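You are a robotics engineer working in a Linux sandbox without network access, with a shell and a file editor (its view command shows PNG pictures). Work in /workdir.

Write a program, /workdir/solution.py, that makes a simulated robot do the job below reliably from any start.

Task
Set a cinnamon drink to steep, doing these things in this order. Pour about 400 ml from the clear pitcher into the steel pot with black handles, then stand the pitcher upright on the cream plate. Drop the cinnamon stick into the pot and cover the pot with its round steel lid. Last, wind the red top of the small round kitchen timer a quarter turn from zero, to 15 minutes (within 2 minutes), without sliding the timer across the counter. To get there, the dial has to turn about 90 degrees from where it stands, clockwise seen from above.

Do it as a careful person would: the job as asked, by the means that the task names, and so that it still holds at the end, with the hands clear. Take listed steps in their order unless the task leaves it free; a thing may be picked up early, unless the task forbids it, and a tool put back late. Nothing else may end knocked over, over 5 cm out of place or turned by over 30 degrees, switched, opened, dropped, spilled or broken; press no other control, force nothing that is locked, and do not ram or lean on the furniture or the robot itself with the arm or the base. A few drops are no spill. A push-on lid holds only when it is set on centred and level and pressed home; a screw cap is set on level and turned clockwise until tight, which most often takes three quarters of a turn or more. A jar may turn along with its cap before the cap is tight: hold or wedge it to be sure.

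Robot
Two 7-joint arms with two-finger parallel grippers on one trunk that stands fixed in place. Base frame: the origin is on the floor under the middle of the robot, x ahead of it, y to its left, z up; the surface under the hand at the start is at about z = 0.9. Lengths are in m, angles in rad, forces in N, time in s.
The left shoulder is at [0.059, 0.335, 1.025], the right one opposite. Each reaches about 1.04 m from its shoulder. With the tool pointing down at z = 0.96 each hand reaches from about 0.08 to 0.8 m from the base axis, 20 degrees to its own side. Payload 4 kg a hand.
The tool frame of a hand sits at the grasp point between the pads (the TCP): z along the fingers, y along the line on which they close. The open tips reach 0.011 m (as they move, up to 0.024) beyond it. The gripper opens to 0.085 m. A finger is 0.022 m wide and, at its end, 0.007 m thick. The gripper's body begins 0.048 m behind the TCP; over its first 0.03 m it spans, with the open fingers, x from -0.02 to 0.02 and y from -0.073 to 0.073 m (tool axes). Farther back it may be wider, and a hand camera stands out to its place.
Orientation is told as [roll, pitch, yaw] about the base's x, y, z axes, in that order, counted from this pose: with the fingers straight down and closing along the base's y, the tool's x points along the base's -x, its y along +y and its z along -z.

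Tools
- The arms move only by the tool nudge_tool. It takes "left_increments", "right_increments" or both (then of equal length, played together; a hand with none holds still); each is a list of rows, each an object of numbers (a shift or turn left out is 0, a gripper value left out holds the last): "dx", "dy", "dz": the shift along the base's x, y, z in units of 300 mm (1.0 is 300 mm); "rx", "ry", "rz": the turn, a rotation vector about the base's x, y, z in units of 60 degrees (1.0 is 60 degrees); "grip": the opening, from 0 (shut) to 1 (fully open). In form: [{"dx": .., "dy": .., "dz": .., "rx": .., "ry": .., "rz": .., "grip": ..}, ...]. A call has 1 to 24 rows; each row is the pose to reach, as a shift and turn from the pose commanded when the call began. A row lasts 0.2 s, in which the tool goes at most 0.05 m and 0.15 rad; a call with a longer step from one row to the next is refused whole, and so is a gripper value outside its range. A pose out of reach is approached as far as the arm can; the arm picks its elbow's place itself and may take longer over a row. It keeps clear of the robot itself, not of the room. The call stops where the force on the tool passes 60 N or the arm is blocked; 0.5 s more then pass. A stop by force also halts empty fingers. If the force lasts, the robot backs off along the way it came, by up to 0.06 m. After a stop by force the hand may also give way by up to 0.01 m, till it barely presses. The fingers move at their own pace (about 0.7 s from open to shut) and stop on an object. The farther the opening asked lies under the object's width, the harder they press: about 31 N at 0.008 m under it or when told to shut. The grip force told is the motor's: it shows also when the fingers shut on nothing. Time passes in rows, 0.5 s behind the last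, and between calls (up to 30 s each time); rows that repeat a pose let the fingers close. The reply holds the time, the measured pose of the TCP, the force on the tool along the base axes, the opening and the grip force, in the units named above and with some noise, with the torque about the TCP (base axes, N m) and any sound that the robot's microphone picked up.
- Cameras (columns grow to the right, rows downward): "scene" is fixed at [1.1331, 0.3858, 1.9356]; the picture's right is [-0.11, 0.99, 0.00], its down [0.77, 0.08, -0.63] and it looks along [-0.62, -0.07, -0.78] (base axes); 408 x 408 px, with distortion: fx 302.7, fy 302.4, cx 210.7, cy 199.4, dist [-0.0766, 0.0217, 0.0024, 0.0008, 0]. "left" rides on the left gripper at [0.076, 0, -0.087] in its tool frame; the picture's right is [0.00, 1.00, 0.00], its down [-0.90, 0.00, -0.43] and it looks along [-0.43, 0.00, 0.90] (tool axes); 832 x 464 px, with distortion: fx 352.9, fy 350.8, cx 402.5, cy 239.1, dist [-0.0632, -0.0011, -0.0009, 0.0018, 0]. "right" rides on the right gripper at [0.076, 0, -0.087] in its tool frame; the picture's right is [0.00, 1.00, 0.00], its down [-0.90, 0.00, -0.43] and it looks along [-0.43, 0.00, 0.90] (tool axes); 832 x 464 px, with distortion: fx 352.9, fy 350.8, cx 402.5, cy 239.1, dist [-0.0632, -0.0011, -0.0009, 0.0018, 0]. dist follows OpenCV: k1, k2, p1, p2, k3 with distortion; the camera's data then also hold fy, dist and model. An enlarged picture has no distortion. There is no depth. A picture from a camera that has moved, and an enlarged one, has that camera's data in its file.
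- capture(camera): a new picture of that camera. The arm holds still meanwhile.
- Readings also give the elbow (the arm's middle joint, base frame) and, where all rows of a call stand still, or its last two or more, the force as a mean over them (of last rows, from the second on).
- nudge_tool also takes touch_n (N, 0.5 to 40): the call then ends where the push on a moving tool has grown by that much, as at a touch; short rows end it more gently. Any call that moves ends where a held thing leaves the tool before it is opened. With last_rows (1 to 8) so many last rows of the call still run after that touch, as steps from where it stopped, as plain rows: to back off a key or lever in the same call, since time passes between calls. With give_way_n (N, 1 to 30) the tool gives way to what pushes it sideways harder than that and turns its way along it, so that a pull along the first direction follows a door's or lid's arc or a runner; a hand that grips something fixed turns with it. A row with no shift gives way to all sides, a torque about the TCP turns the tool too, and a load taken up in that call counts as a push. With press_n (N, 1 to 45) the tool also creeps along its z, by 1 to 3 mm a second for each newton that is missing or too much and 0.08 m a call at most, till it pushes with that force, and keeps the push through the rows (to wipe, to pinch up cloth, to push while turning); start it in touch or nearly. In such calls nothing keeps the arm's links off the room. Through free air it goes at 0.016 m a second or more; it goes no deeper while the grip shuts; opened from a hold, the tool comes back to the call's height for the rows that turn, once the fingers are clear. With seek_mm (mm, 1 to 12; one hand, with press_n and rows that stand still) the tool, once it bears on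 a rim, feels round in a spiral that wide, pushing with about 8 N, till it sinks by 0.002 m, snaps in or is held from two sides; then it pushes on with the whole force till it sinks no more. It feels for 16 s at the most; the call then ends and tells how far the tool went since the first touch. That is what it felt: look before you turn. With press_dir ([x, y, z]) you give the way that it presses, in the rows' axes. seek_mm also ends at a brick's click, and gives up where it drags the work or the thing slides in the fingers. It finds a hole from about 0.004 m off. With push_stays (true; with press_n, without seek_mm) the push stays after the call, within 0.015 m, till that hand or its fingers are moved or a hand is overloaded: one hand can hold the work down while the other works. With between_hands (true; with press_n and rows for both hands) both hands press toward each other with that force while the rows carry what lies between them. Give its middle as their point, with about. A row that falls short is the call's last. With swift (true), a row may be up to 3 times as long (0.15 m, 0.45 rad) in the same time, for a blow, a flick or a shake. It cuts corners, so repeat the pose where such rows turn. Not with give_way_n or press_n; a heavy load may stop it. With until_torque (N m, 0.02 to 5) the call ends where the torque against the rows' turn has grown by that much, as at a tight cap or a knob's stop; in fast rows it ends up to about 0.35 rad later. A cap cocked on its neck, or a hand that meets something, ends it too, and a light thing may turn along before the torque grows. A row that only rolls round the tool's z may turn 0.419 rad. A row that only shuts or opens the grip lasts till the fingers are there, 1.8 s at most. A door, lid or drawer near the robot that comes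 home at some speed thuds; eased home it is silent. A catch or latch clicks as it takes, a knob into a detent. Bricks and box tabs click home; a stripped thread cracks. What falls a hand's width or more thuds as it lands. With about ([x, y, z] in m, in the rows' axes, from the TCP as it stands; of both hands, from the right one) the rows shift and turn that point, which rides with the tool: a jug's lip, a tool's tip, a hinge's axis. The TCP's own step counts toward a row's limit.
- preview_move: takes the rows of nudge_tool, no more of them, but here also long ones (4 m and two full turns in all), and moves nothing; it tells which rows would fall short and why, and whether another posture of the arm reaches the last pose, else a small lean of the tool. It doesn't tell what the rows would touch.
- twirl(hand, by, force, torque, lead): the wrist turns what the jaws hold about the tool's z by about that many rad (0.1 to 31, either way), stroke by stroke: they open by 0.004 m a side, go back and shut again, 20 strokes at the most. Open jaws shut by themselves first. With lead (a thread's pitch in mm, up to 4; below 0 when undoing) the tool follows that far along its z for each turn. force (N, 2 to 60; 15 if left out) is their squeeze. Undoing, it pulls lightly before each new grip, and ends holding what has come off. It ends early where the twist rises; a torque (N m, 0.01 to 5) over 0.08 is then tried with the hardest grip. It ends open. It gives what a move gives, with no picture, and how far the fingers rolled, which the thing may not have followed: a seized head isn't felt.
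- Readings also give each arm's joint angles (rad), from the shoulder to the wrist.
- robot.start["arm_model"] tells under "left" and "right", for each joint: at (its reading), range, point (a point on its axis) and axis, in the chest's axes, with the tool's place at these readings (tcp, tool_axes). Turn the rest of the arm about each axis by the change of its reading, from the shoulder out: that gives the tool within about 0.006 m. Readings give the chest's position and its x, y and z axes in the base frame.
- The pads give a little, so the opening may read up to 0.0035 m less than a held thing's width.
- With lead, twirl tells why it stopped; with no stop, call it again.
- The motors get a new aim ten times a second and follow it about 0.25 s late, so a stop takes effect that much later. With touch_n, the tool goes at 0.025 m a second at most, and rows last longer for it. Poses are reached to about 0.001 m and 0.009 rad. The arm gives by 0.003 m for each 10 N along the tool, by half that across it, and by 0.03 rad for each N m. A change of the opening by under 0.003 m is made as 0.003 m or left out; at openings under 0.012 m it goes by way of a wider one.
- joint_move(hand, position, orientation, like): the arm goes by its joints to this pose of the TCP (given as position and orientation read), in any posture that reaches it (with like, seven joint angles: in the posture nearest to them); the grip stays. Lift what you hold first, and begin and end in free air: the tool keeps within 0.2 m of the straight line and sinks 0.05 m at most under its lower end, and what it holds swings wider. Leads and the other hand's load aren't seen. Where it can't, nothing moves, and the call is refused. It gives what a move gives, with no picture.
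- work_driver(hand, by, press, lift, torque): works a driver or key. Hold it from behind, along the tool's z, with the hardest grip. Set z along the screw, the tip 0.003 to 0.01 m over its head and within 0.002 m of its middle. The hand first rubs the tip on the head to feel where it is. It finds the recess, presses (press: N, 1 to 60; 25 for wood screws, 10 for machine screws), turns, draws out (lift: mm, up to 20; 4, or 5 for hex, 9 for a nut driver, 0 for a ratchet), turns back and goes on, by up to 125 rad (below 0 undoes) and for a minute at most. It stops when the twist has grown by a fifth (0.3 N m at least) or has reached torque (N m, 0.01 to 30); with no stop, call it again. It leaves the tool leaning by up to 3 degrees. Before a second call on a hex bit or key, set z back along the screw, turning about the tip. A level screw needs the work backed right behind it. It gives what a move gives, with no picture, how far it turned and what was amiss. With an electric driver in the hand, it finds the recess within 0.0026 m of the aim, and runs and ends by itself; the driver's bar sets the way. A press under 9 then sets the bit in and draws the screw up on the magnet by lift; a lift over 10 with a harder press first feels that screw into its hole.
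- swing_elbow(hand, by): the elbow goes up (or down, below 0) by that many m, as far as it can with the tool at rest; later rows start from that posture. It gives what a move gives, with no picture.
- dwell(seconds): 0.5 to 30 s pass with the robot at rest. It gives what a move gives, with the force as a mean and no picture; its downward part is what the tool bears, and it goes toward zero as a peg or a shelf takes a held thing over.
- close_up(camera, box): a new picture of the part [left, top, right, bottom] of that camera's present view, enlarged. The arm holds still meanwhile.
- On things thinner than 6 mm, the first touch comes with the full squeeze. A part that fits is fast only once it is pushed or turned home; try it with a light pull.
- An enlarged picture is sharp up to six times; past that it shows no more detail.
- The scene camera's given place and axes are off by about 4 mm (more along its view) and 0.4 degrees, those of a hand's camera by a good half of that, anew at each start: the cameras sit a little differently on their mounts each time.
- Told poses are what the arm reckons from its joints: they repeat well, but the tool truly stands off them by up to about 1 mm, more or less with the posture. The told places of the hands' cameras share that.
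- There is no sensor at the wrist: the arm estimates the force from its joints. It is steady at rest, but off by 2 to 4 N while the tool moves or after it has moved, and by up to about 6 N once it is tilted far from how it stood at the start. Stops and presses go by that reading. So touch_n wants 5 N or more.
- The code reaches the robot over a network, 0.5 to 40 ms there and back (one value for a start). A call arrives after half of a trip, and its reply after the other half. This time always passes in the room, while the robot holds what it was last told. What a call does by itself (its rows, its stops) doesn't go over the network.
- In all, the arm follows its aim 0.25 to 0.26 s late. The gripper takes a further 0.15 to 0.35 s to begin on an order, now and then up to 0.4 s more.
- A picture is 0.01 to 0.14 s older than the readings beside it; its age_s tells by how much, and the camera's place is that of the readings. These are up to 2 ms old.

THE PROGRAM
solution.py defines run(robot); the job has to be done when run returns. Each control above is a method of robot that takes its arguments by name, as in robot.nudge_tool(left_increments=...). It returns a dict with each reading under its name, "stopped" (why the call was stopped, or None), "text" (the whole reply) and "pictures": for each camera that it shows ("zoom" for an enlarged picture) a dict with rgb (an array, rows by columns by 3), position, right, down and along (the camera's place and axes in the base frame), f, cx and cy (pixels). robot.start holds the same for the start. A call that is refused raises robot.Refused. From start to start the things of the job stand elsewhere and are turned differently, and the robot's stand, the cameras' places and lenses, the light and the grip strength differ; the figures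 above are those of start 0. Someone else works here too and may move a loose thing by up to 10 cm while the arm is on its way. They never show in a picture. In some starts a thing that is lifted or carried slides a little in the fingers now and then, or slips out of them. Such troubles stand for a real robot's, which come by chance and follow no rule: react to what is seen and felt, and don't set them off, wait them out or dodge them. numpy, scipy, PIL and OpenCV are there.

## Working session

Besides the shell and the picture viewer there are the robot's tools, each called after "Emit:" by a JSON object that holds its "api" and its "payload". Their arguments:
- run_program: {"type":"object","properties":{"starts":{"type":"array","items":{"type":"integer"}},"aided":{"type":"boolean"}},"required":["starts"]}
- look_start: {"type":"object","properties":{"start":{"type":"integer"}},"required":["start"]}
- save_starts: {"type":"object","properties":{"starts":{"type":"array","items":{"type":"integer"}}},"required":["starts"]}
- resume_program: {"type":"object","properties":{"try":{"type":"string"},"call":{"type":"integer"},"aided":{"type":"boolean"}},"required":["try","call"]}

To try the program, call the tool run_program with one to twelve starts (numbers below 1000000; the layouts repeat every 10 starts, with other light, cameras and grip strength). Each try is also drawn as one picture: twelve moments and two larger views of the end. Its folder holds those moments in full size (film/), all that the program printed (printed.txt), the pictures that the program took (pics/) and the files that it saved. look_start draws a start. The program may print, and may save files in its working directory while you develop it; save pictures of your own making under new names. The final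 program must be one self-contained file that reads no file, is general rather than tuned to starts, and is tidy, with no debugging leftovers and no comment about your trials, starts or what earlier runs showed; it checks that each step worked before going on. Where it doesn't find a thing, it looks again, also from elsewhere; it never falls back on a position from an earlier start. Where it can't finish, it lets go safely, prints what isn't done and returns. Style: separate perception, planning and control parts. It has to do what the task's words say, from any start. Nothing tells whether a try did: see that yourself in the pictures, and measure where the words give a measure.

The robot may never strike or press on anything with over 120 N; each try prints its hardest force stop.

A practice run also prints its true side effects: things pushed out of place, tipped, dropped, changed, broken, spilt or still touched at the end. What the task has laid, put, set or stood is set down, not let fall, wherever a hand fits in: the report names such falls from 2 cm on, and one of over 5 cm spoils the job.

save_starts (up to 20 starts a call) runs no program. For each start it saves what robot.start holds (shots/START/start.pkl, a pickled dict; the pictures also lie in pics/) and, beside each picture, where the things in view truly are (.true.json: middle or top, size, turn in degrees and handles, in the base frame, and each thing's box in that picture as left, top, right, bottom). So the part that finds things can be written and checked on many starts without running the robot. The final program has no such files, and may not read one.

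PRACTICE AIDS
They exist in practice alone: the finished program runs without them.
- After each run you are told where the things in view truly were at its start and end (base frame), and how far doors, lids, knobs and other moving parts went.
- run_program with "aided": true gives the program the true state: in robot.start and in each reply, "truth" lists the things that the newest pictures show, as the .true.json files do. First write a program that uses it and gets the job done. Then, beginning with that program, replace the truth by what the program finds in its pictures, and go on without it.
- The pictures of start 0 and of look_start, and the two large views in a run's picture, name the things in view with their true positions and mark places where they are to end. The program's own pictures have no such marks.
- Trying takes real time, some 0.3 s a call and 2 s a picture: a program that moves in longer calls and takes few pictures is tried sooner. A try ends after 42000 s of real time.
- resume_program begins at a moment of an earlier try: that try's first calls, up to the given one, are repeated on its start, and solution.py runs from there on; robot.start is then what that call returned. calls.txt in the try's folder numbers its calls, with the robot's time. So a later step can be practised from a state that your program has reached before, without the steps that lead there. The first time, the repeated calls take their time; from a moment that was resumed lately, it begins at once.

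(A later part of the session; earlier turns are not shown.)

```bash
cd /workdir && cat src/40_control.py src/50_job.py; cat dev/hook.py; ls dev
```

```text
# ======================================================================================
# Control
# ======================================================================================

MOST_ROWS = 24
ROW_SHIFT_UNIT, ROW_TURN_UNIT = 0.3, 60 * DEG

# The most that the tool shifts and turns in one row.
BRISK, STEADY, GENTLE = (0.045, 0.13), (0.028, 0.09), (0.012, 0.05)


class Arm:
    """One arm: its readings, and its moves as calls to the robot."""

    def __init__(self, robot, side):
        self.robot, self.side = robot, side
        self.chain = Chain(robot.start, side)
        self.reply = robot.start
        self.aim = self.pose

    def reading(self, name):
        return np.array(self.reply[f"{self.side}_{name}"])

    @property
    def pose(self):
        pose = shift(*self.reading("position"))
        upright = Rotation.from_euler("xyz", self.reading("orientation")).as_matrix()
        pose[:3, :3] = upright @ np.diag([-1, 1, -1])
        return pose

    @property
    def q(self):
        return self.reading("joint angles")

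    @property
    def opening(self):
        return float(self.reading("opening"))

    def balls(self):
        centres, radii = self.chain.body(self.q[None])
        return np.column_stack([centres[0], radii])

    def rows(self, poses, **more):
        shifts = (poses[:, :3, 3] - self.aim[:3, 3]) / ROW_SHIFT_UNIT
        turns = turn_between(self.aim, poses) / ROW_TURN_UNIT
        return [dict(zip(("dx", "dy", "dz", "rx", "ry", "rz"), map(float, row)), **more)
                for row in np.hstack([shifts, turns])]

    def nudge(self, poses, grip=None, **options):
        """Play the poses as one call; tells whether a touch that was asked for ended it."""
        more = {} if grip is None else {"grip": float(np.clip(grip / FULL_OPENING, 0, 1))}
        rows = self.rows(poses, **more)
        self.reply = self.robot.nudge_tool(**{f"{self.side}_increments": rows}, **options)
        stopped, short = self.reply["stopped"], "out of reach" in self.reply["text"]
        self.aim = self.pose if stopped or short or "press_n" in options else poses[-1]
        touched = bool(stopped) and "as much as was asked" in stopped
        if stopped and not touched:
            raise Trouble(f"the {self.side} arm stopped: {stopped}")
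        if short and np.linalg.norm(self.pose[:3, 3] - poses[-1, :3, 3]) > 0.004:
            raise Trouble(f"the {self.side} arm fell short of its pose")
        return touched

    def run(self, keys, pace=BRISK, grip=None):
        """Go through polar key poses, easing in and out of each."""
        pieces, here = [], self.chain.to_polar(self.aim)
        for key in keys:
            way, angle = self.chain.extent(here, key)
            count = 1.5 * max(way / pace[0], angle / pace[1])
            if way > 2e-4 or angle > 2e-3:
                cuts = int(count / MOST_ROWS) + 1
                time = np.linspace(0, 1, int(count / cuts) + 2)[1:]
                for cut in range(cuts):
                    parts = (cut + time ** 2 * (3 - 2 * time)) / cuts
                    pieces.append(self.chain.from_polar(here + parts[:, None] * (key - here)))
            here = key
        while pieces:
            poses = pieces.pop(0)
            while pieces and len(poses) + len(pieces[0]) <= MOST_ROWS:
                poses = np.concatenate([poses, pieces.pop(0)])
            self.nudge(poses, grip)

    def move(self, pose, pace=GENTLE, grip=None):
        self.run([self.chain.to_polar(pose)], pace, grip)

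        self.nudge(self.aim[None], opening)

    def lower_to_touch(self, depth, force):
        """Go straight down in small rows till something bears; tells whether it did."""
        count = min(MOST_ROWS, int(depth / 0.0015) + 1)
        return self.nudge(shift(z=-np.linspace(0, depth, count + 1)[1:]) @ self.aim, touch_n=force)

    def dwell(self, seconds):
        self.reply = self.robot.dwell(seconds=float(seconds))

    def reaches(self, poses):
        """Whether the robot itself expects to reach all these poses in turn."""
        answer = self.robot.preview_move(**{f"{self.side}_increments": self.rows(poses)})
        return "fall short" not in answer["text"]

    def take_posture(self, pose):
        """Go by the joints to a pose in free air, into an easy posture."""
        angles = Rotation.from_matrix(pose[:3, :3] @ np.diag([-1, 1, -1])).as_euler("xyz")
        self.reply = self.robot.joint_move(
            hand=self.side, position=pose[:3, 3].tolist(), orientation=angles.tolist(),
            like=self.chain.easy_posture(pose).tolist())
        self.aim = self.pose if self.reply["stopped"] else pose


# ======================================================================================
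# The job
# ======================================================================================

class Eyes:
    """Takes pictures and makes views of them."""

    def __init__(self, robot, arms):
        self.robot, self.arms = robot, arms
        self.cameras = {"left": Camera((0.002, 0.005)), "right": Camera((0.002, 0.005)),
                        "scene": Camera((0.004, 0.007))}
        self.latest = {}
        self.first = [self._view(name, robot.start["pictures"][name]) for name in arms]

    def _view(self, name, picture, hiding=()):
        view = View(picture, self.cameras[name])
        for side, arm in self.arms.items():
            if side == name:
                view.block_fingers(arm.pose, arm.opening)
            else:
                view.block_balls(arm.balls())
        view.block_balls(hiding)
        return view

    def take(self, name, hiding=()):
        self.latest[name] = self._view(name, self.robot.capture(camera=name)["pictures"][name], hiding)
        return self.latest[name]

    def enlarge(self, name, centre, radius, hiding=()):
        """An enlarged view of a ball, by a camera that has not moved since its latest picture."""
        whole = self.latest[name]
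        pixels, depths = whole.project(centre + ring(radius, 0, all_round(12)) @ whole.told[:3, :3].T)
        low, high = pixels.min(0).clip(0), np.minimum(pixels.max(0), whole.size - 1)
        if depths.max() < 0 or (high - low).min() < 12:
            return whole
        reply = self.robot.close_up(camera=name, box=[int(edge) for edge in (*low, *high)])
        return self._view(name, reply["pictures"]["zoom"], hiding)


class Job:
    def __init__(self, robot):
        self.arms = {side: Arm(robot, side) for side in ("left", "right")}
        self.left, self.right = self.arms.values()
        self.eyes = Eyes(robot, self.arms)
        self.room = Room(wall_y=0.85)
        self.level = None

    def other(self, arm):
        return self.right if arm is self.left else self.left

    def search(self, arm):
        return Search(arm.chain, arm.q, arm.aim, self.room, self.other(arm).balls())

    def travel(self, arm, pose):
        search = self.search(arm)
        search.travel(pose, EMPTY_ARCHES)
        route = search.best()
        if route:
            arm.run(route["keys"][1:])
        return bool(route)

    def survey(self):
        for arm in (self.right, self.left):
            if arm.aim[2, 3] < 1.2:
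                arm.move(shift(z=1.22 - arm.aim[2, 3]) @ arm.aim, BRISK)
        self.right.take_posture(lookout(self.right.chain, 0.42, 10, 1.28, 0, 25))
        self.left.take_posture(lookout(self.left.chain, *LOOKOUTS["left"][0]))
        views = list(self.eyes.first)
        for arm in (self.right, self.left):
            for place in LOOKOUTS[arm.side]:
                if self.travel(arm, lookout(arm.chain, *place)):
                    views.append(self.eyes.take(arm.side))
            if arm is self.right:
                self.travel(arm, rest_pose(arm.chain, arm.side))
                views += [self.eyes.take("right"), self.eyes.take("scene")]
        cameras = list(self.eyes.cameras.values())
        for camera in cameras:
            learn_wood(camera, [view for view in views if view.camera is camera])
        rough = {name: likely_places(views, LOOKS[name], SEARCH_AREA, COUNTER_Z, 1)[0]
                 for name in ("plate", "lid", "disc", "timer", "stick")}
        calibrate(views, cameras, {name: thing for name, (score, thing) in rough.items() if score > 0.3})
        things = {name: find(views, look, SEARCH_AREA) for name, look in LOOKS.items()}
        calibrate(views, cameras, {name: thing for name, thing in things.items() if thing})
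        things = {name: refine(views, LOOKS[name], thing)[0] for name, thing in things.items() if thing}
        things["pitcher"], self.level = find_pitcher(views, SEARCH_AREA)
        for name in HANDLES:
            things[name].yaw = handle_yaw(views, name, things[name])
        things["crock"] = find_crock(views)
        self.room = Room(things, find_wall(wood_map(views)))


import pickle, sys, time
REAL=[]; LOG=[]; TAG=['start']; TRUTH={}
class Proxy:
    def __init__(s,r): s._r=r; s.start=r.start; s.Refused=r.Refused; s.note(r.start)
    def note(s,rep):
        for t in rep.get('truth') or []: TRUTH[t['name']]=dict(t,clock=rep.get('clock'))
    def __getattr__(s,k):
        f=getattr(s._r,k)
        def g(**kw):
            t0=time.time(); rep=f(**kw); s.note(rep); REAL.append((k,rep.get('clock'),round(time.time()-t0,1),TAG[0]))
            if rep.get('stopped') or 'sound' in rep['text'].lower() or 'thud' in rep['text'].lower() or 'out of reach' in rep['text']:
                print('   !!',k,rep.get('stopped'),[l for l in rep['text'].split('\n') if any(w in l.lower() for w in('sound','thud','click','reach'))])
            return rep
        return g
_ov=Eyes._view
def _lv(self,name,picture,hiding=()):
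    LOG.append(dict(tag=TAG[0],cam=name,pic=picture,hiding=np.array(hiding),truth=dict(TRUTH),clock=max(a.reply['clock'] for a in self.arms.values()),
        arms={s:(a.q,a.pose,a.opening) for s,a in self.arms.items()},cams={n:(c.offsets.copy(),c.wood.copy()) for n,c in self.cameras.items()}))
    return _ov(self,name,picture,hiding)
Eyes._view=_lv
def tag(t): TAG[0]=t
NAMES=dict(pitcher='plastic pitcher',pot='steel pot',plate='plastic plate',stick='cinnamon stick',lid='steel pot lid',timer='kitchen timer',dial='dial')
def tr(n):
    t=TRUTH.get(NAMES[n]); return t and (t['centre'],t.get('yaw',t.get('now')),t.get('tilt'),t.get('foot_top_z'))
def devrun(robot,body):
    sys.stdout=open('log.txt','w',buffering=1); np.set_printoptions(precision=4,suppress=True,linewidth=200,legacy='1.25')
    try: body(Proxy(robot))
    except Exception:
        import traceback; traceback.print_exc(file=sys.stdout)
    pickle.dump(dict(start=robot.start,log=LOG,real=REAL),open('log.pkl','wb'))
import os
def variant(name):
    for k in range(100):
        try: os.close(os.open(f'/tmp/variant_{name}_{k}',os.O_CREAT|os.O_EXCL)); return k
        except FileExistsError: pass
base.py
e1.py
hook.py
kin.py
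lg.py
list.py
m_left_a.png
m_left_b.png
m_right_a.png
m_right_b.png
m_scene_a.png
m_scene_b.png
mont.py
o.png
o2.png
plantest.py
ptest.py
rooms.pkl
rooms.py
t.py
tile.py
vis.py
x_pour.py
x_pour2.py
x_survey.py
```

```bash
cd /workdir && cat src/20_perception.py
```

```text
# ======================================================================================
# Perception
# ======================================================================================

SEARCH_AREA = (0.08, 0.98, -0.52, 1.04)
CELL = 0.004


@dataclass
class Camera:
    """What is learnt about a camera: how it sits on its mount, and how it shows the wood."""
    slack: tuple
    offsets: np.ndarray = field(default_factory=lambda: np.zeros(6))
    mount: np.ndarray = field(default_factory=lambda: np.eye(4))
    wood: np.ndarray = field(default_factory=lambda: np.ones(3))

    def seat(self, offsets):
        """Set the mount from three shifts and three turns, in units of their slack."""
        self.offsets = offsets
        self.mount = shift(*offsets[:3] * self.slack[0]) @ turn(*offsets[3:] * self.slack[1])


def box_corners(xs, ys, zs):
    return np.array([(x, y, z) for x in xs for y in ys for z in zs])


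class View:
    """A picture, with its camera's geometry and the parts that the robot hides."""

    def __init__(self, picture, camera):
        self.camera = camera
        self.rgb = cv2.GaussianBlur(np.asarray(picture["rgb"], np.float32), (0, 0), 0.7)
        self.size = np.array(self.rgb.shape[1::-1])
        self.told = shift(*picture["position"])
        axes = np.transpose([picture["right"], picture["down"], picture["along"]])
        self.told[:3, :3] = Rotation.from_matrix(axes).as_matrix()
        self.focal = np.array([picture["f"], picture.get("fy", picture["f"])])
        self.centre = np.array([picture["cx"], picture["cy"]])
        self.distortion = picture.get("dist", np.zeros(5))
        self.blocked = np.full(self.rgb.shape[:2], 99, np.float32)

    @property
    def pose(self):
        return self.told @ self.camera.mount

    @property
    def eye(self):
        return self.pose[:3, 3]

    def project(self, points):
        """Pixels and depths of points; what is far outside the lens's field gets depth -1."""
        pose = self.pose
        x, y, depth = np.moveaxis((points - pose[:3, 3]) @ pose[:3, :3], -1, 0)
        x, y = x / depth.clip(1e-3), y / depth.clip(1e-3)
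        spread = np.hypot(x, y)
        x, y = x / (spread / 1.9).clip(1), y / (spread / 1.9).clip(1)
        k1, k2, p1, p2, k3 = self.distortion
        r2 = x * x + y * y
        gain = 1 + r2 * (k1 + r2 * (k2 + r2 * k3))
        bent = np.stack([x * gain + 2 * p1 * x * y + p2 * (r2 + 2 * x * x),
                         y * gain + 2 * p2 * x * y + p1 * (r2 + 2 * y * y)], -1)
        return self.centre + self.focal * bent, np.where(spread < 1.9, depth, -1)

    def block(self, points):
        """Note that whatever lies behind the hull of these points is hidden."""
        pixels, depths = self.project(points)
        if depths.max() > 0:
            mask = np.zeros(self.blocked.shape, np.uint8)
            cv2.fillConvexPoly(mask, cv2.convexHull(pixels.round().astype(np.int32)), 1)
            self.blocked[mask > 0] = self.blocked[mask > 0].clip(max=depths[depths > 0].mean())

    def block_balls(self, spheres):
        for *centre, radius in spheres:
            self.block(centre + ring(radius, 0, all_round(12)) @ self.told[:3, :3].T)

    def block_fingers(self, tool, opening):
        inner = opening / 2
        tip = FINGER_REACH - 0.013 * (opening / FULL_OPENING) ** 2
        for side in (-1, 1):
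            for xs, ys, zs in (((-0.014, 0.014), (inner - 0.003, inner + 0.011), (tip - 0.04, tip + 0.002)),
                               ((-0.02, 0.018), (inner - 0.006, inner + 0.025), (tip - 0.062, tip - 0.04)),
                               ((-0.02, 0.022), (0, 0.075), (-0.075, -0.05))):
                self.block(carry(tool, box_corners(xs, side * np.array(ys), zs)))

    def at_pixels(self, pixels, depths):
        """Colours at a 2-d array of pixels, with the wood as (1, 1, 1), and which are in sight."""
        pixels = pixels.astype(np.float32)
        colours = cv2.remap(self.rgb, pixels, None, cv2.INTER_LINEAR) / self.camera.wood
        front = cv2.remap(self.blocked, pixels, None, cv2.INTER_NEAREST)
        inside = ((pixels >= 1) & (pixels <= self.size - 2)).all(-1)
        return colours, inside & (depths > 0) & (depths < front)

    def at_points(self, points):
        return self.at_pixels(*self.project(points))

    def grain(self, point):
        """The size of a pixel at a point."""
        return np.linalg.norm(point - self.eye) / self.focal[0]


def grid(area, height, cell=CELL):
    x, y = np.meshgrid(np.arange(*area[:2], cell), np.arange(*area[2:], cell), indexing="ij")
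    return np.stack([x, y, np.full_like(x, height)], -1)


def around(thing, reach):
    return thing.x - reach, thing.x + reach, thing.y - reach, thing.y + reach


def tint(colours):
    """Red over green, green over blue and brightness, as logarithms: all 0 for the wood."""
    red, green, blue = np.moveaxis(np.log(colours + 0.05), -1, 0)
    return np.stack([red - green, green - blue, green - np.log(1.05)], -1)


def likeness(colours, low, high):
    """From 1 for colours whose tint lies between the bounds down to 0 for those far outside."""
    tints = tint(colours)
    outside = np.maximum(low - tints, tints - high).clip(0) / (0.04, 0.04, 0.15)
    return np.exp(-0.5 * (outside ** 2).sum(-1))


def learn_wood(camera, views):
    """Take the usual colour of the counter in a camera's pictures as its colour of wood."""
    samples = []
    for view in views:
        colours, seen = view.at_points(grid((0.3, 0.75, -0.3, 0.85), COUNTER_Z, 0.01))
        samples.append(colours[seen] * camera.wood)
    samples = np.vstack(samples)
    camera.wood = np.median(samples[samples[:, 0] > 1.15 * samples[:, 1] + 4], axis=0)


# --- Outlines -------------------------------------------------------------------------

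@dataclass(frozen=True)
class Look:
    """How a thing shows from above: its outline, the mix of colours that is higher inside
    the outline than outside, the least step in that mix, and the bounds of its tint."""
    outline: np.ndarray
    mix: tuple
    step: float
    low: tuple
    high: tuple
    yaws: tuple = (0.0,)


ROUND = all_round(72)
BLUE, RED, AMBER = (0, 0, 1), (1, -1, 0), (0, 1, -0.4)
LOOKS = {
    "pot": Look(ring(POT_RADIUS, POT_HEIGHT - 0.002, ROUND), BLUE, 0.25, (-0.3, -0.42, -0.5), (-0.1, 0.1, 0.7)),
    "plate": Look(ring(PLATE_RADIUS, PLATE_HEIGHT - 0.001, ROUND), BLUE, 0.4, (-0.23, -0.22, 0.4), (-0.15, -0.13, 1)),
    "lid": Look(ring(LID_RADIUS, LID_EDGE, ROUND), BLUE, 0.3, (-0.33, -0.48, -0.1), (-0.16, -0.27, 1.4)),
    "disc": Look(ring(0.059, 0.024, ROUND), BLUE, 0.4, (-0.28, -0.4, 0.2), (-0.12, -0.2, 1)),
    "timer": Look(np.vstack([ring(0.030, 0.0495, ROUND), ring(0.0278, 0.058, ROUND), ring(0.0225, 0.062, ROUND)]),
                  RED, 0.4, (0.55, -0.6, -1.6), (2.2, 0.3, 0.4)),
    "stick": Look(box_corners((-0.04, 0.04), (-0.007, 0.007), (0.001, 0.009)),
                  RED, 0.1, (0.17, -0.15, -0.8), (0.45, 0.15, 0.15), tuple(all_round(32)[:16])),
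}


def drink_look(level):
    """The drink's surface in the upright pitcher."""
    outline = ring(pitcher_radius(level) - PITCHER_WALL, level, ROUND)
    return Look(outline, AMBER, 0.12, (-0.16, -0.06, 0.35), (-0.03, 0.25, 0.85))


def outline_samples(pixels, count):
    """Places evenly spread on the hull of pixels, as weights on them, and the outward normals."""
    first = cv2.convexHull(pixels.astype(np.float32), returnPoints=False)[:, 0]
    second = np.roll(first, -1)
    sides = pixels[second] - pixels[first]
    lengths = np.linalg.norm(sides, axis=1) + 1e-9
    places = (np.arange(count) + 0.5) / count * lengths.sum()
    side = np.searchsorted(np.cumsum(lengths), places)
    rest = (np.cumsum(lengths)[side] - places) / lengths[side]
    weights = np.zeros((count, len(pixels)))
    weights[np.arange(count), first[side]] += rest
    weights[np.arange(count), second[side]] += 1 - rest
    normals = sides[side, ::-1] * (1, -1) / lengths[side, None]
    return weights, normals * np.sign(((weights @ pixels - pixels.mean(0)) * normals).sum(1, keepdims=True))


@dataclass
class Edges:
    """The edges that one view shows near one outline."""
    view: View
    part: int
    weights: np.ndarray
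    normals: np.ndarray
    targets: np.ndarray
    strong: np.ndarray
    share: float

    def misses(self, outlines):
        pixels = self.view.project(self.weights @ outlines[self.part])[0]
        return ((pixels - self.targets) * self.normals).sum(1)

    def hits(self, outlines):
        allowed = max(1.2, 0.0015 / self.view.grain(outlines[self.part].mean(0)))
        return self.strong & (np.abs(self.misses(outlines)) < allowed)


def find_edges(view, part, outline, look, reach):
    """Look across an outline, up to `reach` to either side, for the step that it should make."""
    count = 64
    pixels, depths = view.project(outline)
    if (depths > 0).mean() < 0.5:
        return None
    weights, normals = outline_samples(pixels, count)
    pixels, depths = view.project(weights @ outline)
    grain = view.grain(outline.mean(0))
    stride = max(0.5, 0.0002 / grain)
    steps = int(max(reach / grain, 2.5) / stride) + 3
    offsets = np.arange(-steps, steps + 1) * stride
    sideways = np.array([-1.5, 0, 1.5])[:, None, None, None] * 2 * stride * (normals[:, ::-1] * (1, -1))[:, None]
    lines = pixels[:, None] + offsets[:, None] * normals[:, None] + sideways
    colours, seen = view.at_pixels(lines.reshape(3 * count, -1, 2), np.tile(depths, 3)[:, None])
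    profile = (colours @ look.mix).reshape(3, count, -1).mean(0)
    seen = seen.reshape(3, count, -1).all((0, 2))
    if seen.sum() < 6:
        return None
    drops = profile[:, :-4] + profile[:, 1:-3] - profile[:, 3:-1] - profile[:, 4:]
    offsets = offsets[2:-2]
    best = (np.sqrt(drops.clip(0)) * (1 - 0.4 * (offsets / offsets[-1]) ** 2))[:, 1:-1].argmax(1) + 1
    before, peak, after = (drops[np.arange(count), best + k] for k in (-1, 0, 1))
    between = 0.5 * (before - after) / np.minimum(before - 2 * peak + after, -1e-6)
    targets = pixels + (offsets[best] + between.clip(-1, 1) * stride)[:, None] * normals
    strong = (peak > 0.5 * look.step) & (peak >= before) & (peak >= after)
    return Edges(view, part, weights[seen], normals[seen], targets[seen], strong[seen], seen.mean())


@dataclass
class Fit:
    """A model laid on pictures: its values, how much of its outline was in sight (1 for once
    all round) and the share of that which lies on edges."""
    values: np.ndarray
    sight: float
    support: float


def fit_outlines(views, model, looks, guess, slack, cameras=(), reaches=(0.01, 0.005, 0.003)):
    """Change the values of a model, which gives one outline for each look, till these lie on
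    edges. The mounts of the given cameras are adjusted along with them."""
    guess, slack = np.array(guess, float), np.array(slack, float)
    unknowns = np.concatenate([np.zeros(len(guess)), *(camera.offsets for camera in cameras)])

    def outlines_for(unknowns):
        for camera, offsets in zip(cameras, unknowns[len(guess):].reshape(-1, 6)):
            camera.seat(offsets)
        return model(guess + unknowns[:len(guess)] * slack)

    def residuals(unknowns, found):
        outlines = outlines_for(unknowns)
        return np.concatenate([*(edges.misses(outlines)[edges.strong] for edges in found), 2 * unknowns])

    for reach in reaches:
        found = [find_edges(view, part, outline, looks[part], reach)
                 for part, outline in enumerate(outlines_for(unknowns)) for view in views]
        found = [edges for edges in found if edges]
        if not found:
            return Fit(guess, 0.0, 0.0)
        unknowns = least_squares(residuals, unknowns, args=(found,), loss="cauchy",
                                 f_scale=max(0.7, 200 * reach), max_nfev=8).x
    outlines = outlines_for(unknowns)
    hits = np.concatenate([edges.hits(outlines) for edges in found])
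    sight = sum(edges.share for edges in found) / len(looks)
    return Fit(guess + unknowns[:len(guess)] * slack, sight, hits.mean())


def likely_places(views, look, area, foot, count=3):
    """The places on a level where edges and tint agree best with a look, with their scores."""
    points = grid(area, foot + look.outline[:, 2].mean())
    slopes, alike, sight = np.zeros((2, *points.shape[:2])), 0.0, 0.0
    for view in views:
        colours, seen = view.at_points(points)
        seen = cv2.erode(seen.astype(np.uint8), np.ones((3, 3)))
        slope = np.array(np.gradient(cv2.GaussianBlur(colours @ look.mix, (0, 0), 0.7)))
        slopes += seen * slope / np.hypot(np.hypot(*slope), 0.3 * look.step)
        alike, sight = alike + seen * likeness(colours, look.low, look.high), sight + seen
    half = int(np.linalg.norm(look.outline[:, :2], axis=1).max() / CELL) + 4

    def gather(image, kernel):
        return cv2.filter2D(image.astype(np.float32), -1, kernel.astype(np.float32),
                            borderType=cv2.BORDER_CONSTANT)

    scores = []
    for yaw in look.yaws:
        corners = (carry(turn(z=yaw), look.outline)[:, 1::-1] / CELL + half + 0.5) * 4 - 0.5
        shape = np.zeros((8 * half + 4,) * 2, np.float32)
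        cv2.fillConvexPoly(shape, cv2.convexHull(corners.round().astype(np.int32)), 1)
        shape = cv2.GaussianBlur(cv2.resize(shape, (2 * half + 1,) * 2, interpolation=cv2.INTER_AREA), (0, 0), 0.6)
        inward = np.gradient(shape)
        rim, core = np.hypot(*inward), shape > 0.8
        edge = sum(map(gather, slopes, inward)) / (gather(sight, rim) + 0.15 * rim.sum())
        scores.append(edge.clip(0) * gather(alike, core) / (gather(sight, core) + 0.15 * core.sum()))
    score, yaws = np.max(scores, 0), np.array(look.yaws)[np.argmax(scores, 0)]
    places = []
    for _ in range(count):
        best = np.unravel_index(score.argmax(), score.shape)
        places.append((score[best], Thing(*points[best][:2], foot, yaws[best])))
        score[np.linalg.norm(points - points[best], axis=-1) < 0.03] = 0
    return places


def refine(views, look, thing):
    """Fit a thing that stands level to the pictures; gives it with its fit."""
    def model(values):
        return [carry(Thing(values[0], values[1], thing.z, values[2]).pose, look.outline)]

    yaw_slack = 0.3 if len(look.yaws) > 1 else 1e-6
    fit = fit_outlines(views, model, [look], [thing.x, thing.y, thing.yaw], (0.02, 0.02, yaw_slack))
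    return Thing(fit.values[0], fit.values[1], thing.z, fit.values[2]), fit


def calibrate(views, cameras, things):
    """Adjust the cameras' mounts so that all pictures agree on where these things stand."""
    def model(values):
        return [carry(Thing(x, y, thing.z, thing.yaw).pose, LOOKS[name].outline)
                for (name, thing), (x, y) in zip(things.items(), values.reshape(-1, 2))]

    guess = np.concatenate([thing.xy for thing in things.values()])
    return fit_outlines(views, model, [LOOKS[name] for name in things], guess, np.full(len(guess), 0.02),
                        cameras, (0.014, 0.006, 0.003))


def find(views, look, area, foot=COUNTER_Z):
    """The thing with this look in an area, or None if the pictures don't show it for sure."""
    for score, thing in likely_places(views, look, area, foot):
        if score < 0.15:
            break
        for _ in range(2):
            thing, fit = refine(views, look, thing)
        if fit.sight > 0.3 and fit.support > 0.45:
            return thing
    return None


def track(views, look, thing):
    """A thing where it was last seen or a short way from there, or None."""
    again, fit = refine(views, look, thing)
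    if fit.sight > 0.3 and fit.support > 0.55:
        return again
    return find(views, look, around(thing, 0.15 + np.abs(look.outline[:, :2]).max()), thing.z)


def find_pitcher(views, area, foot=COUNTER_Z):
    """The upright pitcher and the level of its drink, or None."""
    levels = np.arange(0.05, 0.19, 0.01)
    places = [likely_places(views, drink_look(level), area, foot, 1)[0] for level in levels]
    best = np.argmax([score for score, _ in places])

    def model(values):
        return [carry(shift(values[0], values[1], foot), drink_look(values[2]).outline)]

    fit = fit_outlines(views, model, [drink_look(levels[best])], [*places[best][1].xy, levels[best]], [0.02] * 3)
    if places[best][0] < 0.15 or fit.support < 0.35:
        return None
    return Thing(*fit.values[:2], foot), fit.values[2]


def drink_body(pitcher, level):
    """Points round the drink's surface and floor in a pitcher at a pose that may lean."""
    up = pitcher[2, :3]
    surface = level - ring(pitcher_radius(level) - PITCHER_WALL, 0, ROUND) @ up / up[2]
    return carry(pitcher, np.vstack([ring(pitcher_radius(height) - PITCHER_WALL, height, ROUND)
                                     for height in (surface.clip(PITCHER_FLOOR), PITCHER_FLOOR)]))


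def fit_held_pitcher(views, tool, grip, levels):
    """How the pitcher hangs in the hand and the level of its drink, from side views, or None."""
    def pitcher(values):
        return tool @ shift(*values[:3]) @ turn(*values[3:5]) @ inverse(grip)

    look = Look(ring(0, 0, ROUND), (0, 1, -0.75), 0.12, (), ())
    fits = [fit_outlines(views, lambda values: [drink_body(pitcher(values), values[5])], [look],
                         [0, 0, 0, 0, 0, level], [0.004, 0.004, 0.02, 0.06, 0.06, 0.04],
                         reaches=(0.02, 0.008, 0.004, 0.003)) for level in levels]
    fit = max(fits, key=lambda fit: fit.support)
    if fit.sight < 0.7 or fit.support < 0.4:
        return None
    return inverse(pitcher(fit.values)) @ tool, fit.values[5]


def stick_in_pot(views, pot):
    """Whether something of the stick's colour and size lies on the pot's floor."""
    points = grid(around(pot, POT_RADIUS), pot.z + 0.014, 0.002)
    inside = np.linalg.norm(points[..., :2] - pot.xy, axis=-1) < POT_RADIUS - 0.008
    for view in views:
        colours, seen = view.at_points(points)
        at_rim = view.eye + (points - view.eye) * (view.eye[2] - pot.z - POT_HEIGHT) / (view.eye[2] - points[..., 2:])
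        seen &= inside & (np.linalg.norm(at_rim[..., :2] - pot.xy, axis=-1) < POT_RADIUS - 0.006)
        if (seen & (tint(colours)[..., 0] > 0.1)).sum() * 0.002 ** 2 > 0.1 * STICK_LENGTH * STICK_WIDTH:
            return True
    return False


# --- The timer's scale ----------------------------------------------------------------

def timer_band(view, timer, radius, heights, reach):
    """Bearings on the camera's side of the timer, and the colours and sight on a band there."""
    bearings = heading(view.eye[:2] - timer.xy) + np.arange(-reach, reach, 0.5 * DEG)
    points = ring(radius, np.linspace(*heights, 8)[:, None], bearings) + (timer.x, timer.y, timer.z)
    return bearings, *view.at_points(points)


def find_pointer(view, timer):
    """The bearing of the red pointer on the timer's base, or None if this view doesn't show it."""
    bearings, colours, seen = timer_band(view, timer, TIMER_RADIUS, (0.026, 0.031), 66 * DEG)
    redness = np.convolve((seen * tint(colours)[..., 0]).mean(0), np.ones(5) / 5, "same")
    streak = (redness - median_filter(redness, 41) - 0.25).clip(0)
    near = np.abs(np.arange(len(streak)) - streak.argmax()) < 10
    return float(np.average(bearings, weights=near * streak)) if streak.any() else None


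def read_dial(view, timer, pointer, expected):
    """How far the dial stands from zero: numerals lie every 60 degrees, so the reading
    nearest to the expected one is given. None if no numeral shows."""
    bearings, colours, seen = timer_band(view, timer, TIMER_RADIUS - 0.001, (0.044, 0.048), 50 * DEG)
    light = colours[..., 1]
    white = maximum_filter1d(np.median(light, axis=0), 51)
    ink = (seen * (light < 0.6 * white)).mean(0)
    phase = (ink * np.exp(6j * bearings)).sum()
    if abs(phase) < 3:
        return None
    return expected + wrap(6 * (pointer - expected) - np.angle(phase)) / 6


# --- Handles and surroundings ---------------------------------------------------------

def polyline(corners, count=24):
    places = np.linspace(0, len(corners) - 1, count)
    return np.transpose([np.interp(places, np.arange(len(corners)), axis) for axis in np.transpose(corners)])


POT_HANDLE = polyline([(0.11, -0.03, 0.09), (0.137, -0.025, 0.093), (0.137, 0.025, 0.093), (0.11, 0.03, 0.09)])
HANDLES = {
    "pitcher": (polyline([(0.06, 0, 0.169), (0.084, 0, 0.163), (0.085, 0, 0.11), (0.08, 0, 0.057),
                          (0.057, 0, 0.05)]), BLUE),
    "pot": (np.vstack([POT_HANDLE, -POT_HANDLE * (1, 1, -1)]), (-1, 0, 0)),
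}


def handle_yaw(views, name, thing):
    """The yaw at which a thing's handle lies best on thin streaks of its colour."""
    line, mix = HANDLES[name]
    yaws = all_round(120)
    points = carry(shift(thing.x, thing.y, thing.z) @ turn(z=yaws), line)
    total, sight = np.zeros(len(yaws)), np.zeros(len(yaws))
    for view in views:
        width = int(0.01 / view.grain(points.mean((0, 1)))) * 2 + 3
        streaks = cv2.morphologyEx((view.rgb / view.camera.wood @ mix).astype(np.float32),
                                   cv2.MORPH_TOPHAT, np.ones((width, width)))
        pixels, depths = view.project(points)
        seen = view.at_pixels(pixels, depths)[1]
        total += (seen * cv2.remap(streaks, pixels.astype(np.float32), None, cv2.INTER_LINEAR).clip(0, 0.5)).sum(1)
        sight += seen.sum(1)
    return yaws[(total / (sight + 0.5 * len(line))).argmax()]


def colour_map(views, points, low, high):
    """How well the pictures agree, on average, that these points have such a tint."""
    alike, sight = 0.0, 0.0
    for view in views:
        colours, seen = view.at_points(points)
        alike, sight = alike + seen * likeness(colours, low, high), sight + seen
    return alike / np.maximum(sight, 1)


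def wood_map(views):
    return colour_map(views, grid(SEARCH_AREA, COUNTER_Z), (-0.07, -0.08, -0.9), (0.1, 0.15, 0.6))


def free_spots(wood, room, radius):
    """Places on the counter with bare wood, or only things that are known, all round them."""
    points = grid(SEARCH_AREA, COUNTER_Z)
    counter = cv2.GaussianBlur(wood, (0, 0), 1.5) > 0.45
    for name, reach in (("pitcher", 0.1), ("lid", LID_RADIUS + 0.01), ("stick", 0.02)):
        counter |= np.linalg.norm(points[..., :2] - room.things[name].xy, axis=-1) < reach
    clear = cv2.distanceTransform(np.pad(counter, 1).astype(np.uint8), cv2.DIST_L2, 5)[1:-1, 1:-1] * CELL
    return points[::8, ::8][clear[::8, ::8] > radius]


def find_wall(wood):
    """Where the counter's wood ends on the robot's left."""
    points = grid(SEARCH_AREA, COUNTER_Z)
    share, ys = wood[points[:, 0, 0] > 0.3].mean(0), points[0, :, 1]
    drop = np.convolve(share, [-1] * 5 + [0] + [1] * 5, "same") * (ys > 0.5)
    return ys[drop.argmax()]


def find_crock(views):
    """The pale green utensil crock, if there is one near."""
    layers = [colour_map(views, grid(SEARCH_AREA, COUNTER_Z + height), (-0.6, -0.45, -0.7), (-0.35, -0.2, 0.9))
              for height in (0.02, 0.07, 0.12)]
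    score = cv2.GaussianBlur(np.mean(layers, 0), (0, 0), 0.025 / CELL)
    best = np.unravel_index(score.argmax(), score.shape)
    return Thing(*grid(SEARCH_AREA, 0)[best][:2]) if score[best] > 0.3 else None
```

```bash
cd /workdir && cat dev/rooms.py dev/plantest.py dev/lg.py dev/x_pour2.py dev/x_survey.py; ls runs
```

```text
exec(open('/workdir/dev/plantest.py').read().split("if __name__")[0])
ROOMS=pickle.load(open('/workdir/dev/rooms.pkl','rb'))
st=pickle.load(open('/workdir/shots/0/start.pkl','rb')); CL,CR=Chain(st,'left'),Chain(st,'right')
def view(C,r,b,z,tw,lean): return C.from_polar(np.array([r,b*DEG,z,tw*DEG,-lean*DEG*np.sin(tw*DEG),-lean*DEG*np.cos(tw*DEG)]))
PR=view(CR,0.37,-5,1.28,52,0)@turn(y=60*DEG); qR=CR.easy_posture(PR); c,r=CR.body(qR[None]); OTHER=np.c_[c[0],r]
PL=view(CL,0.42,0,1.27,0,20); qL=CL.easy_posture(PL)
def room(s): return Room({n:Thing(*v) for n,v in ROOMS[s]['things'].items()},ROOMS[s]['wall'])
import sys,pickle,json,time,glob
exec(open('/workdir/src/10_common.py').read()); exec(open('/workdir/src/30_planning.py').read()); exec(open('/workdir/src/35_routes.py').read())
np.set_printoptions(precision=3,suppress=True,linewidth=170)
def true_things(s):
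    T={}
    for f in glob.glob(f'/workdir/shots/{s}/pics/*.true.json')+glob.glob(f'/workdir/shots/{s+10}/pics/*.true.json'):
        for t in json.load(open(f))['things']: T.setdefault(t['name'],t)
    return T
def true_room(s):
    T=true_things(s); R=Room()
    for n,k in dict(pitcher='plastic pitcher',pot='steel pot',plate='plastic plate',stick='cinnamon stick',lid='steel pot lid',timer='kitchen timer',disc='pitcher lid',crock='utensil crock').items():
        if k not in T: continue
        t=T[k]; x,y,_=t['centre']; yaw=t['yaw']*DEG
        if n=='pitcher':
            d=turn(z=yaw)[:2,:2]@[0.0195,-0.002]; x+=d[0]; y+=d[1]; yaw+=170*DEG
        R.things[n]=Thing(x,y,0.9,yaw)
    return R
if __name__=='__main__':
    for s in [0,1,2,4,5,6,7,8,9]:
        print(s,{k:np.round(v.xy,2).tolist() for k,v in true_room(s).things.items() if k in('disc','crock','pot')})
    for v in (1100,1000,900,800,700,600,500,400,300,200): print(v,tilt_that_keeps(v)/DEG)
    print([ (l,round(volume_under(l))) for l in (.1,.118,.13,.15,.2)])
exec(open('/workdir/dev/ptest.py').read())
def load(d):
    D=pickle.load(open(glob.glob(f'/workdir/runs/{d}')[0]+'/log.pkl','rb')); st=D['start']
    C={s:Chain(st,s) for s in('left','right')}
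    cams=dict(left=Camera((0.002,0.005)),right=Camera((0.002,0.005)),scene=Camera((0.004,0.007)))
    for n,(o,w) in D['log'][-1]['cams'].items(): cams[n].seat(o); cams[n].wood=w
    V=[]
    for e in D['log']:
        v=View(e['pic'],cams[e['cam']]); v.name=e['cam']; v.tag=e['tag']; v.e=e
        for s,(q,P,o) in e['arms'].items():
            if s==e['cam']: v.block_fingers(P,o)
            else:
                c,r=C[s].body(q[None]); v.block_balls(np.c_[c[0],r])
        v.block_balls(e['hiding']); V.append(v)
    return V,D
def raw(v): return np.ascontiguousarray(np.asarray(v.e['pic']['rgb'])[:,:,::-1]).astype(np.uint8)
def lab(m,t):
    m=m.copy(); cv2.putText(m,str(t),(5,int(m.shape[0]*.06)+8),0,m.shape[0]/700+.2,(0,255,0),2); return m
VARS=[(o,w,p,0,0) for o in (0.03,0.05,0.08) for w,p in ((4.5,73),(8,74),(16,75))]+[(0.05,16,71.5,2,0),(0.045,8,74,0,0.05),(0.018,8,74,0,0)]
def body(robot):
    global OVERHANG
    k=variant('p2')%12; OVERHANG,rate,peak,hold,aside=VARS[k]; print('variant',k,VARS[k])
    J=Job(robot); J.survey(); L=J.left; E=J.eyes; R=J.room
    print(R.things['pot'],R.things['pitcher'],J.level)
    t0=46*DEG
    S=J.search(L); S.branch(around=[57.5*DEG],side=(1,),lean=[0])
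    S.note(grip=rim_grip(S['around'],S['side'],S['lean'])); add_pick(S,'pitcher',0.07); b=S.best()
    L.run(b['keys'][1:b['over']],grip=0.03); tag('hover'); v=E.take('left'); old=R.things['pitcher']
    th=find([v],drink_look(J.level),around(old,0.2)); print('hover',th,old,tr('pitcher')); th.yaw=old.yaw; R.things['pitcher']=th
    G=th.pose@b['grip']; L.move(shift(z=0.07)@G); L.move(G); L.set_grip(0); print('closed',L.opening,L.reading('grip_force'))
    tag('closed'); E.take('left')
    L.move(shift(z=LIFT)@G)
    def shots(t,wait=0):
        tag(t)
        if wait: L.dwell(wait)
        c=(L.aim@inverse(b['grip'])@shift(z=0.1))[:3,3]
        E.enlarge('right',c,0.15); E.enlarge('scene',c,0.15); E.take('left')
        print(t,L.reply['clock'],'op',L.opening,'F',L.reading('contact_force'),'T',L.reading('ft_torque'),'tooltilt %.1f'%(np.arccos((L.pose@inverse(b['grip']))[2,2])/DEG),tr('pitcher'))
    shots('up0')
    new=find([E.latest['left']],LOOKS['pot'],around(R.things['pot'],0.2)); print('pot',new,tr('pot'))
    pt=tr('pot')[0]; R.things['pot'].x,R.things['pot'].y=pt[:2]
    S=J.search(L); S.hold('pitcher',b['grip']); ob=S.branch
    def br(**kw):
        if 'way' in kw: kw=dict(way=np.array([130,140,150])*DEG,aside=[aside])
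        ob(**kw)
    S.branch=br; add_pour(S,t0,77*DEG); r=S.best(); print('pour',r['cost'],r['way']/DEG,r['aside'],r['entry'])
    tag('carry'); L.run(r['keys'][1:r['at_pot']],STEADY); shots('pot')
    ls=heading(-b['grip'][:2,3])
    def pp(t): return shift(z=np.interp(t,[t0,56*DEG],[0.012,0]))@pour_pose(R.things['pot'],r['way'],r['aside'],ls,t)@b['grip']
    up=np.r_[np.array([47,49.5,52.5,56]),np.linspace(56,peak,int((peak-56)/rate/0.2)+2)[1:],[peak]*int(hold/0.2)]*DEG
    print('rows',len(up),'lip z',[round((pp(t*DEG)@inverse(b['grip'])@turn(z=ls)@shift(0.055,0,0.2))[2,3],4) for t in (57,65,73)])
    tag('pour'); L.nudge(pp(up)); shots('peak')
    tag('back'); L.nudge(pp(np.interp([0.1,0.3,0.5,0.68,0.84,0.95,1],[0,1],[peak*DEG,t0]))); shots('back')
    tag('carry2'); L.run([r['keys'][r['at_pot']-2]],STEADY)
    S=J.search(L); S.hold('pitcher',b['grip']); p=R.things['plate']; add_put(S,(p.x,p.y,0.904),'plate',PITCHER_ARCHES); r2=S.best()
    if r2 is None:
        L.run(r['keys'][:r['at_pot']-2][::-1],STEADY); S=J.search(L); S.hold('pitcher',b['grip']); add_put(S,(p.x,p.y,0.904),'plate',PITCHER_ARCHES); r2=S.best()
    r=r2; L.run(r['keys'][1:r['over_spot']],STEADY); shots('plate',1); L.move(shift(z=0.012)@r['put']); print(L.lower_to_touch(0.025,7),L.pose[2,3]-r['put'][2,3])
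    L.set_grip(0.03); L.move(shift(z=0.07)@L.aim); shots('clear',2)
    views=[E.latest['left'],E.enlarge('scene',np.array([p.x,p.y,0.97]),0.12),E.enlarge('right',np.array([p.x,p.y,0.97]),0.12)]
    f=find_pitcher(views,around(p,0.1),0.905); print('after',f,f and volume_under(J.level)-volume_under(f[1]))
    J.travel(L,lookout(L.chain,0.33,40,1.36,0,25)); tag('spill'); E.take('left'); pot=R.things['pot']; E.enlarge('scene',np.array([pot.x,pot.y,0.93]),0.33); E.enlarge('right',np.array([pot.x,pot.y,0.93]),0.3)
def run(robot): devrun(robot,body)
def run(robot):
    import sys; sys.stdout=open('log.txt','w')
    np.set_printoptions(precision=3,suppress=True,linewidth=170)
    L,Q=Arm(robot,'left'),Arm(robot,'right'); room=Room(wall_y=0.88); log=[]
    def view(A,r,b,z,tw,lean):
        return A.chain.from_polar(np.array([r,b*DEG,z,tw*DEG,-lean*DEG*np.sin(tw*DEG),-lean*DEG*np.cos(tw*DEG)]))
    def goto(A,B,pose):
        S=Search(A.chain,A.q,A.aim,room,B.balls()); S.travel(pose,EMPTY_ARCHES); b=S.best()
        if b is None: print('NO ROUTE',A.side); return False
        A.run(b['keys'][1:]); print(A.side,b['cost'],A.q,A.q-b['q'],A.reply['clock'],'right_position' in A.reply,'left_position' in A.reply); return True
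    def shot(c,tag):
        p=robot.capture(camera=c); log.append(dict(tag=tag,cam=c,pic=p['pictures'][c],truth=p.get('truth'),L=(L.q,L.aim,L.opening),R=(Q.q,Q.aim,Q.opening)))
    for A in (Q,L):
        if A.aim[2,3]<1.2: A.move(shift(z=1.22-A.aim[2,3])@A.aim,BRISK)
    Q.take_posture(view(Q,0.42,10,1.28,0,25)); print(Q.q,Q.reply['clock'])
    L.take_posture(view(L,0.45,30,1.28,0,40)); print(L.q,L.reply['clock']); shot('left','s')
    for v in [(0.45,45,1.27,45,15),(0.45,25,1.27,0,28),(0.45,5,1.27,-75,12)]:
        if goto(Q,L,view(Q,*v)): shot('right','s')
    goto(Q,L,view(Q,0.37,-5,1.28,52,0)@turn(y=60*DEG)); shot('right','park'); shot('scene','s')
    for v in [(0.45,-5,1.27,-70,20),(0.42,-35,1.27,0,25),(0.42,5,1.27,75,12)]:
        if goto(L,Q,view(L,*v)): shot('left','s')
    pickle.dump(dict(start=robot.start,log=log),open('log.pkl','wb')); sys.stdout.flush()
002_start6
003_start6
004_start6
005_start6
006_start9
007_start9
008_start9
009_start9
010_start9
011_start9
012_start6
013_start0
014_start1
014_start10
014_start12
014_start16
014_start17
014_start18
014_start2
014_start4
014_start5
014_start6
014_start8
014_start9
015_start6
015_start8
015_start9
016_start106
016_start116
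016_start126
016_start136
016_start26
016_start36
016_start46
016_start56
016_start66
016_start76
016_start86
016_start96
```

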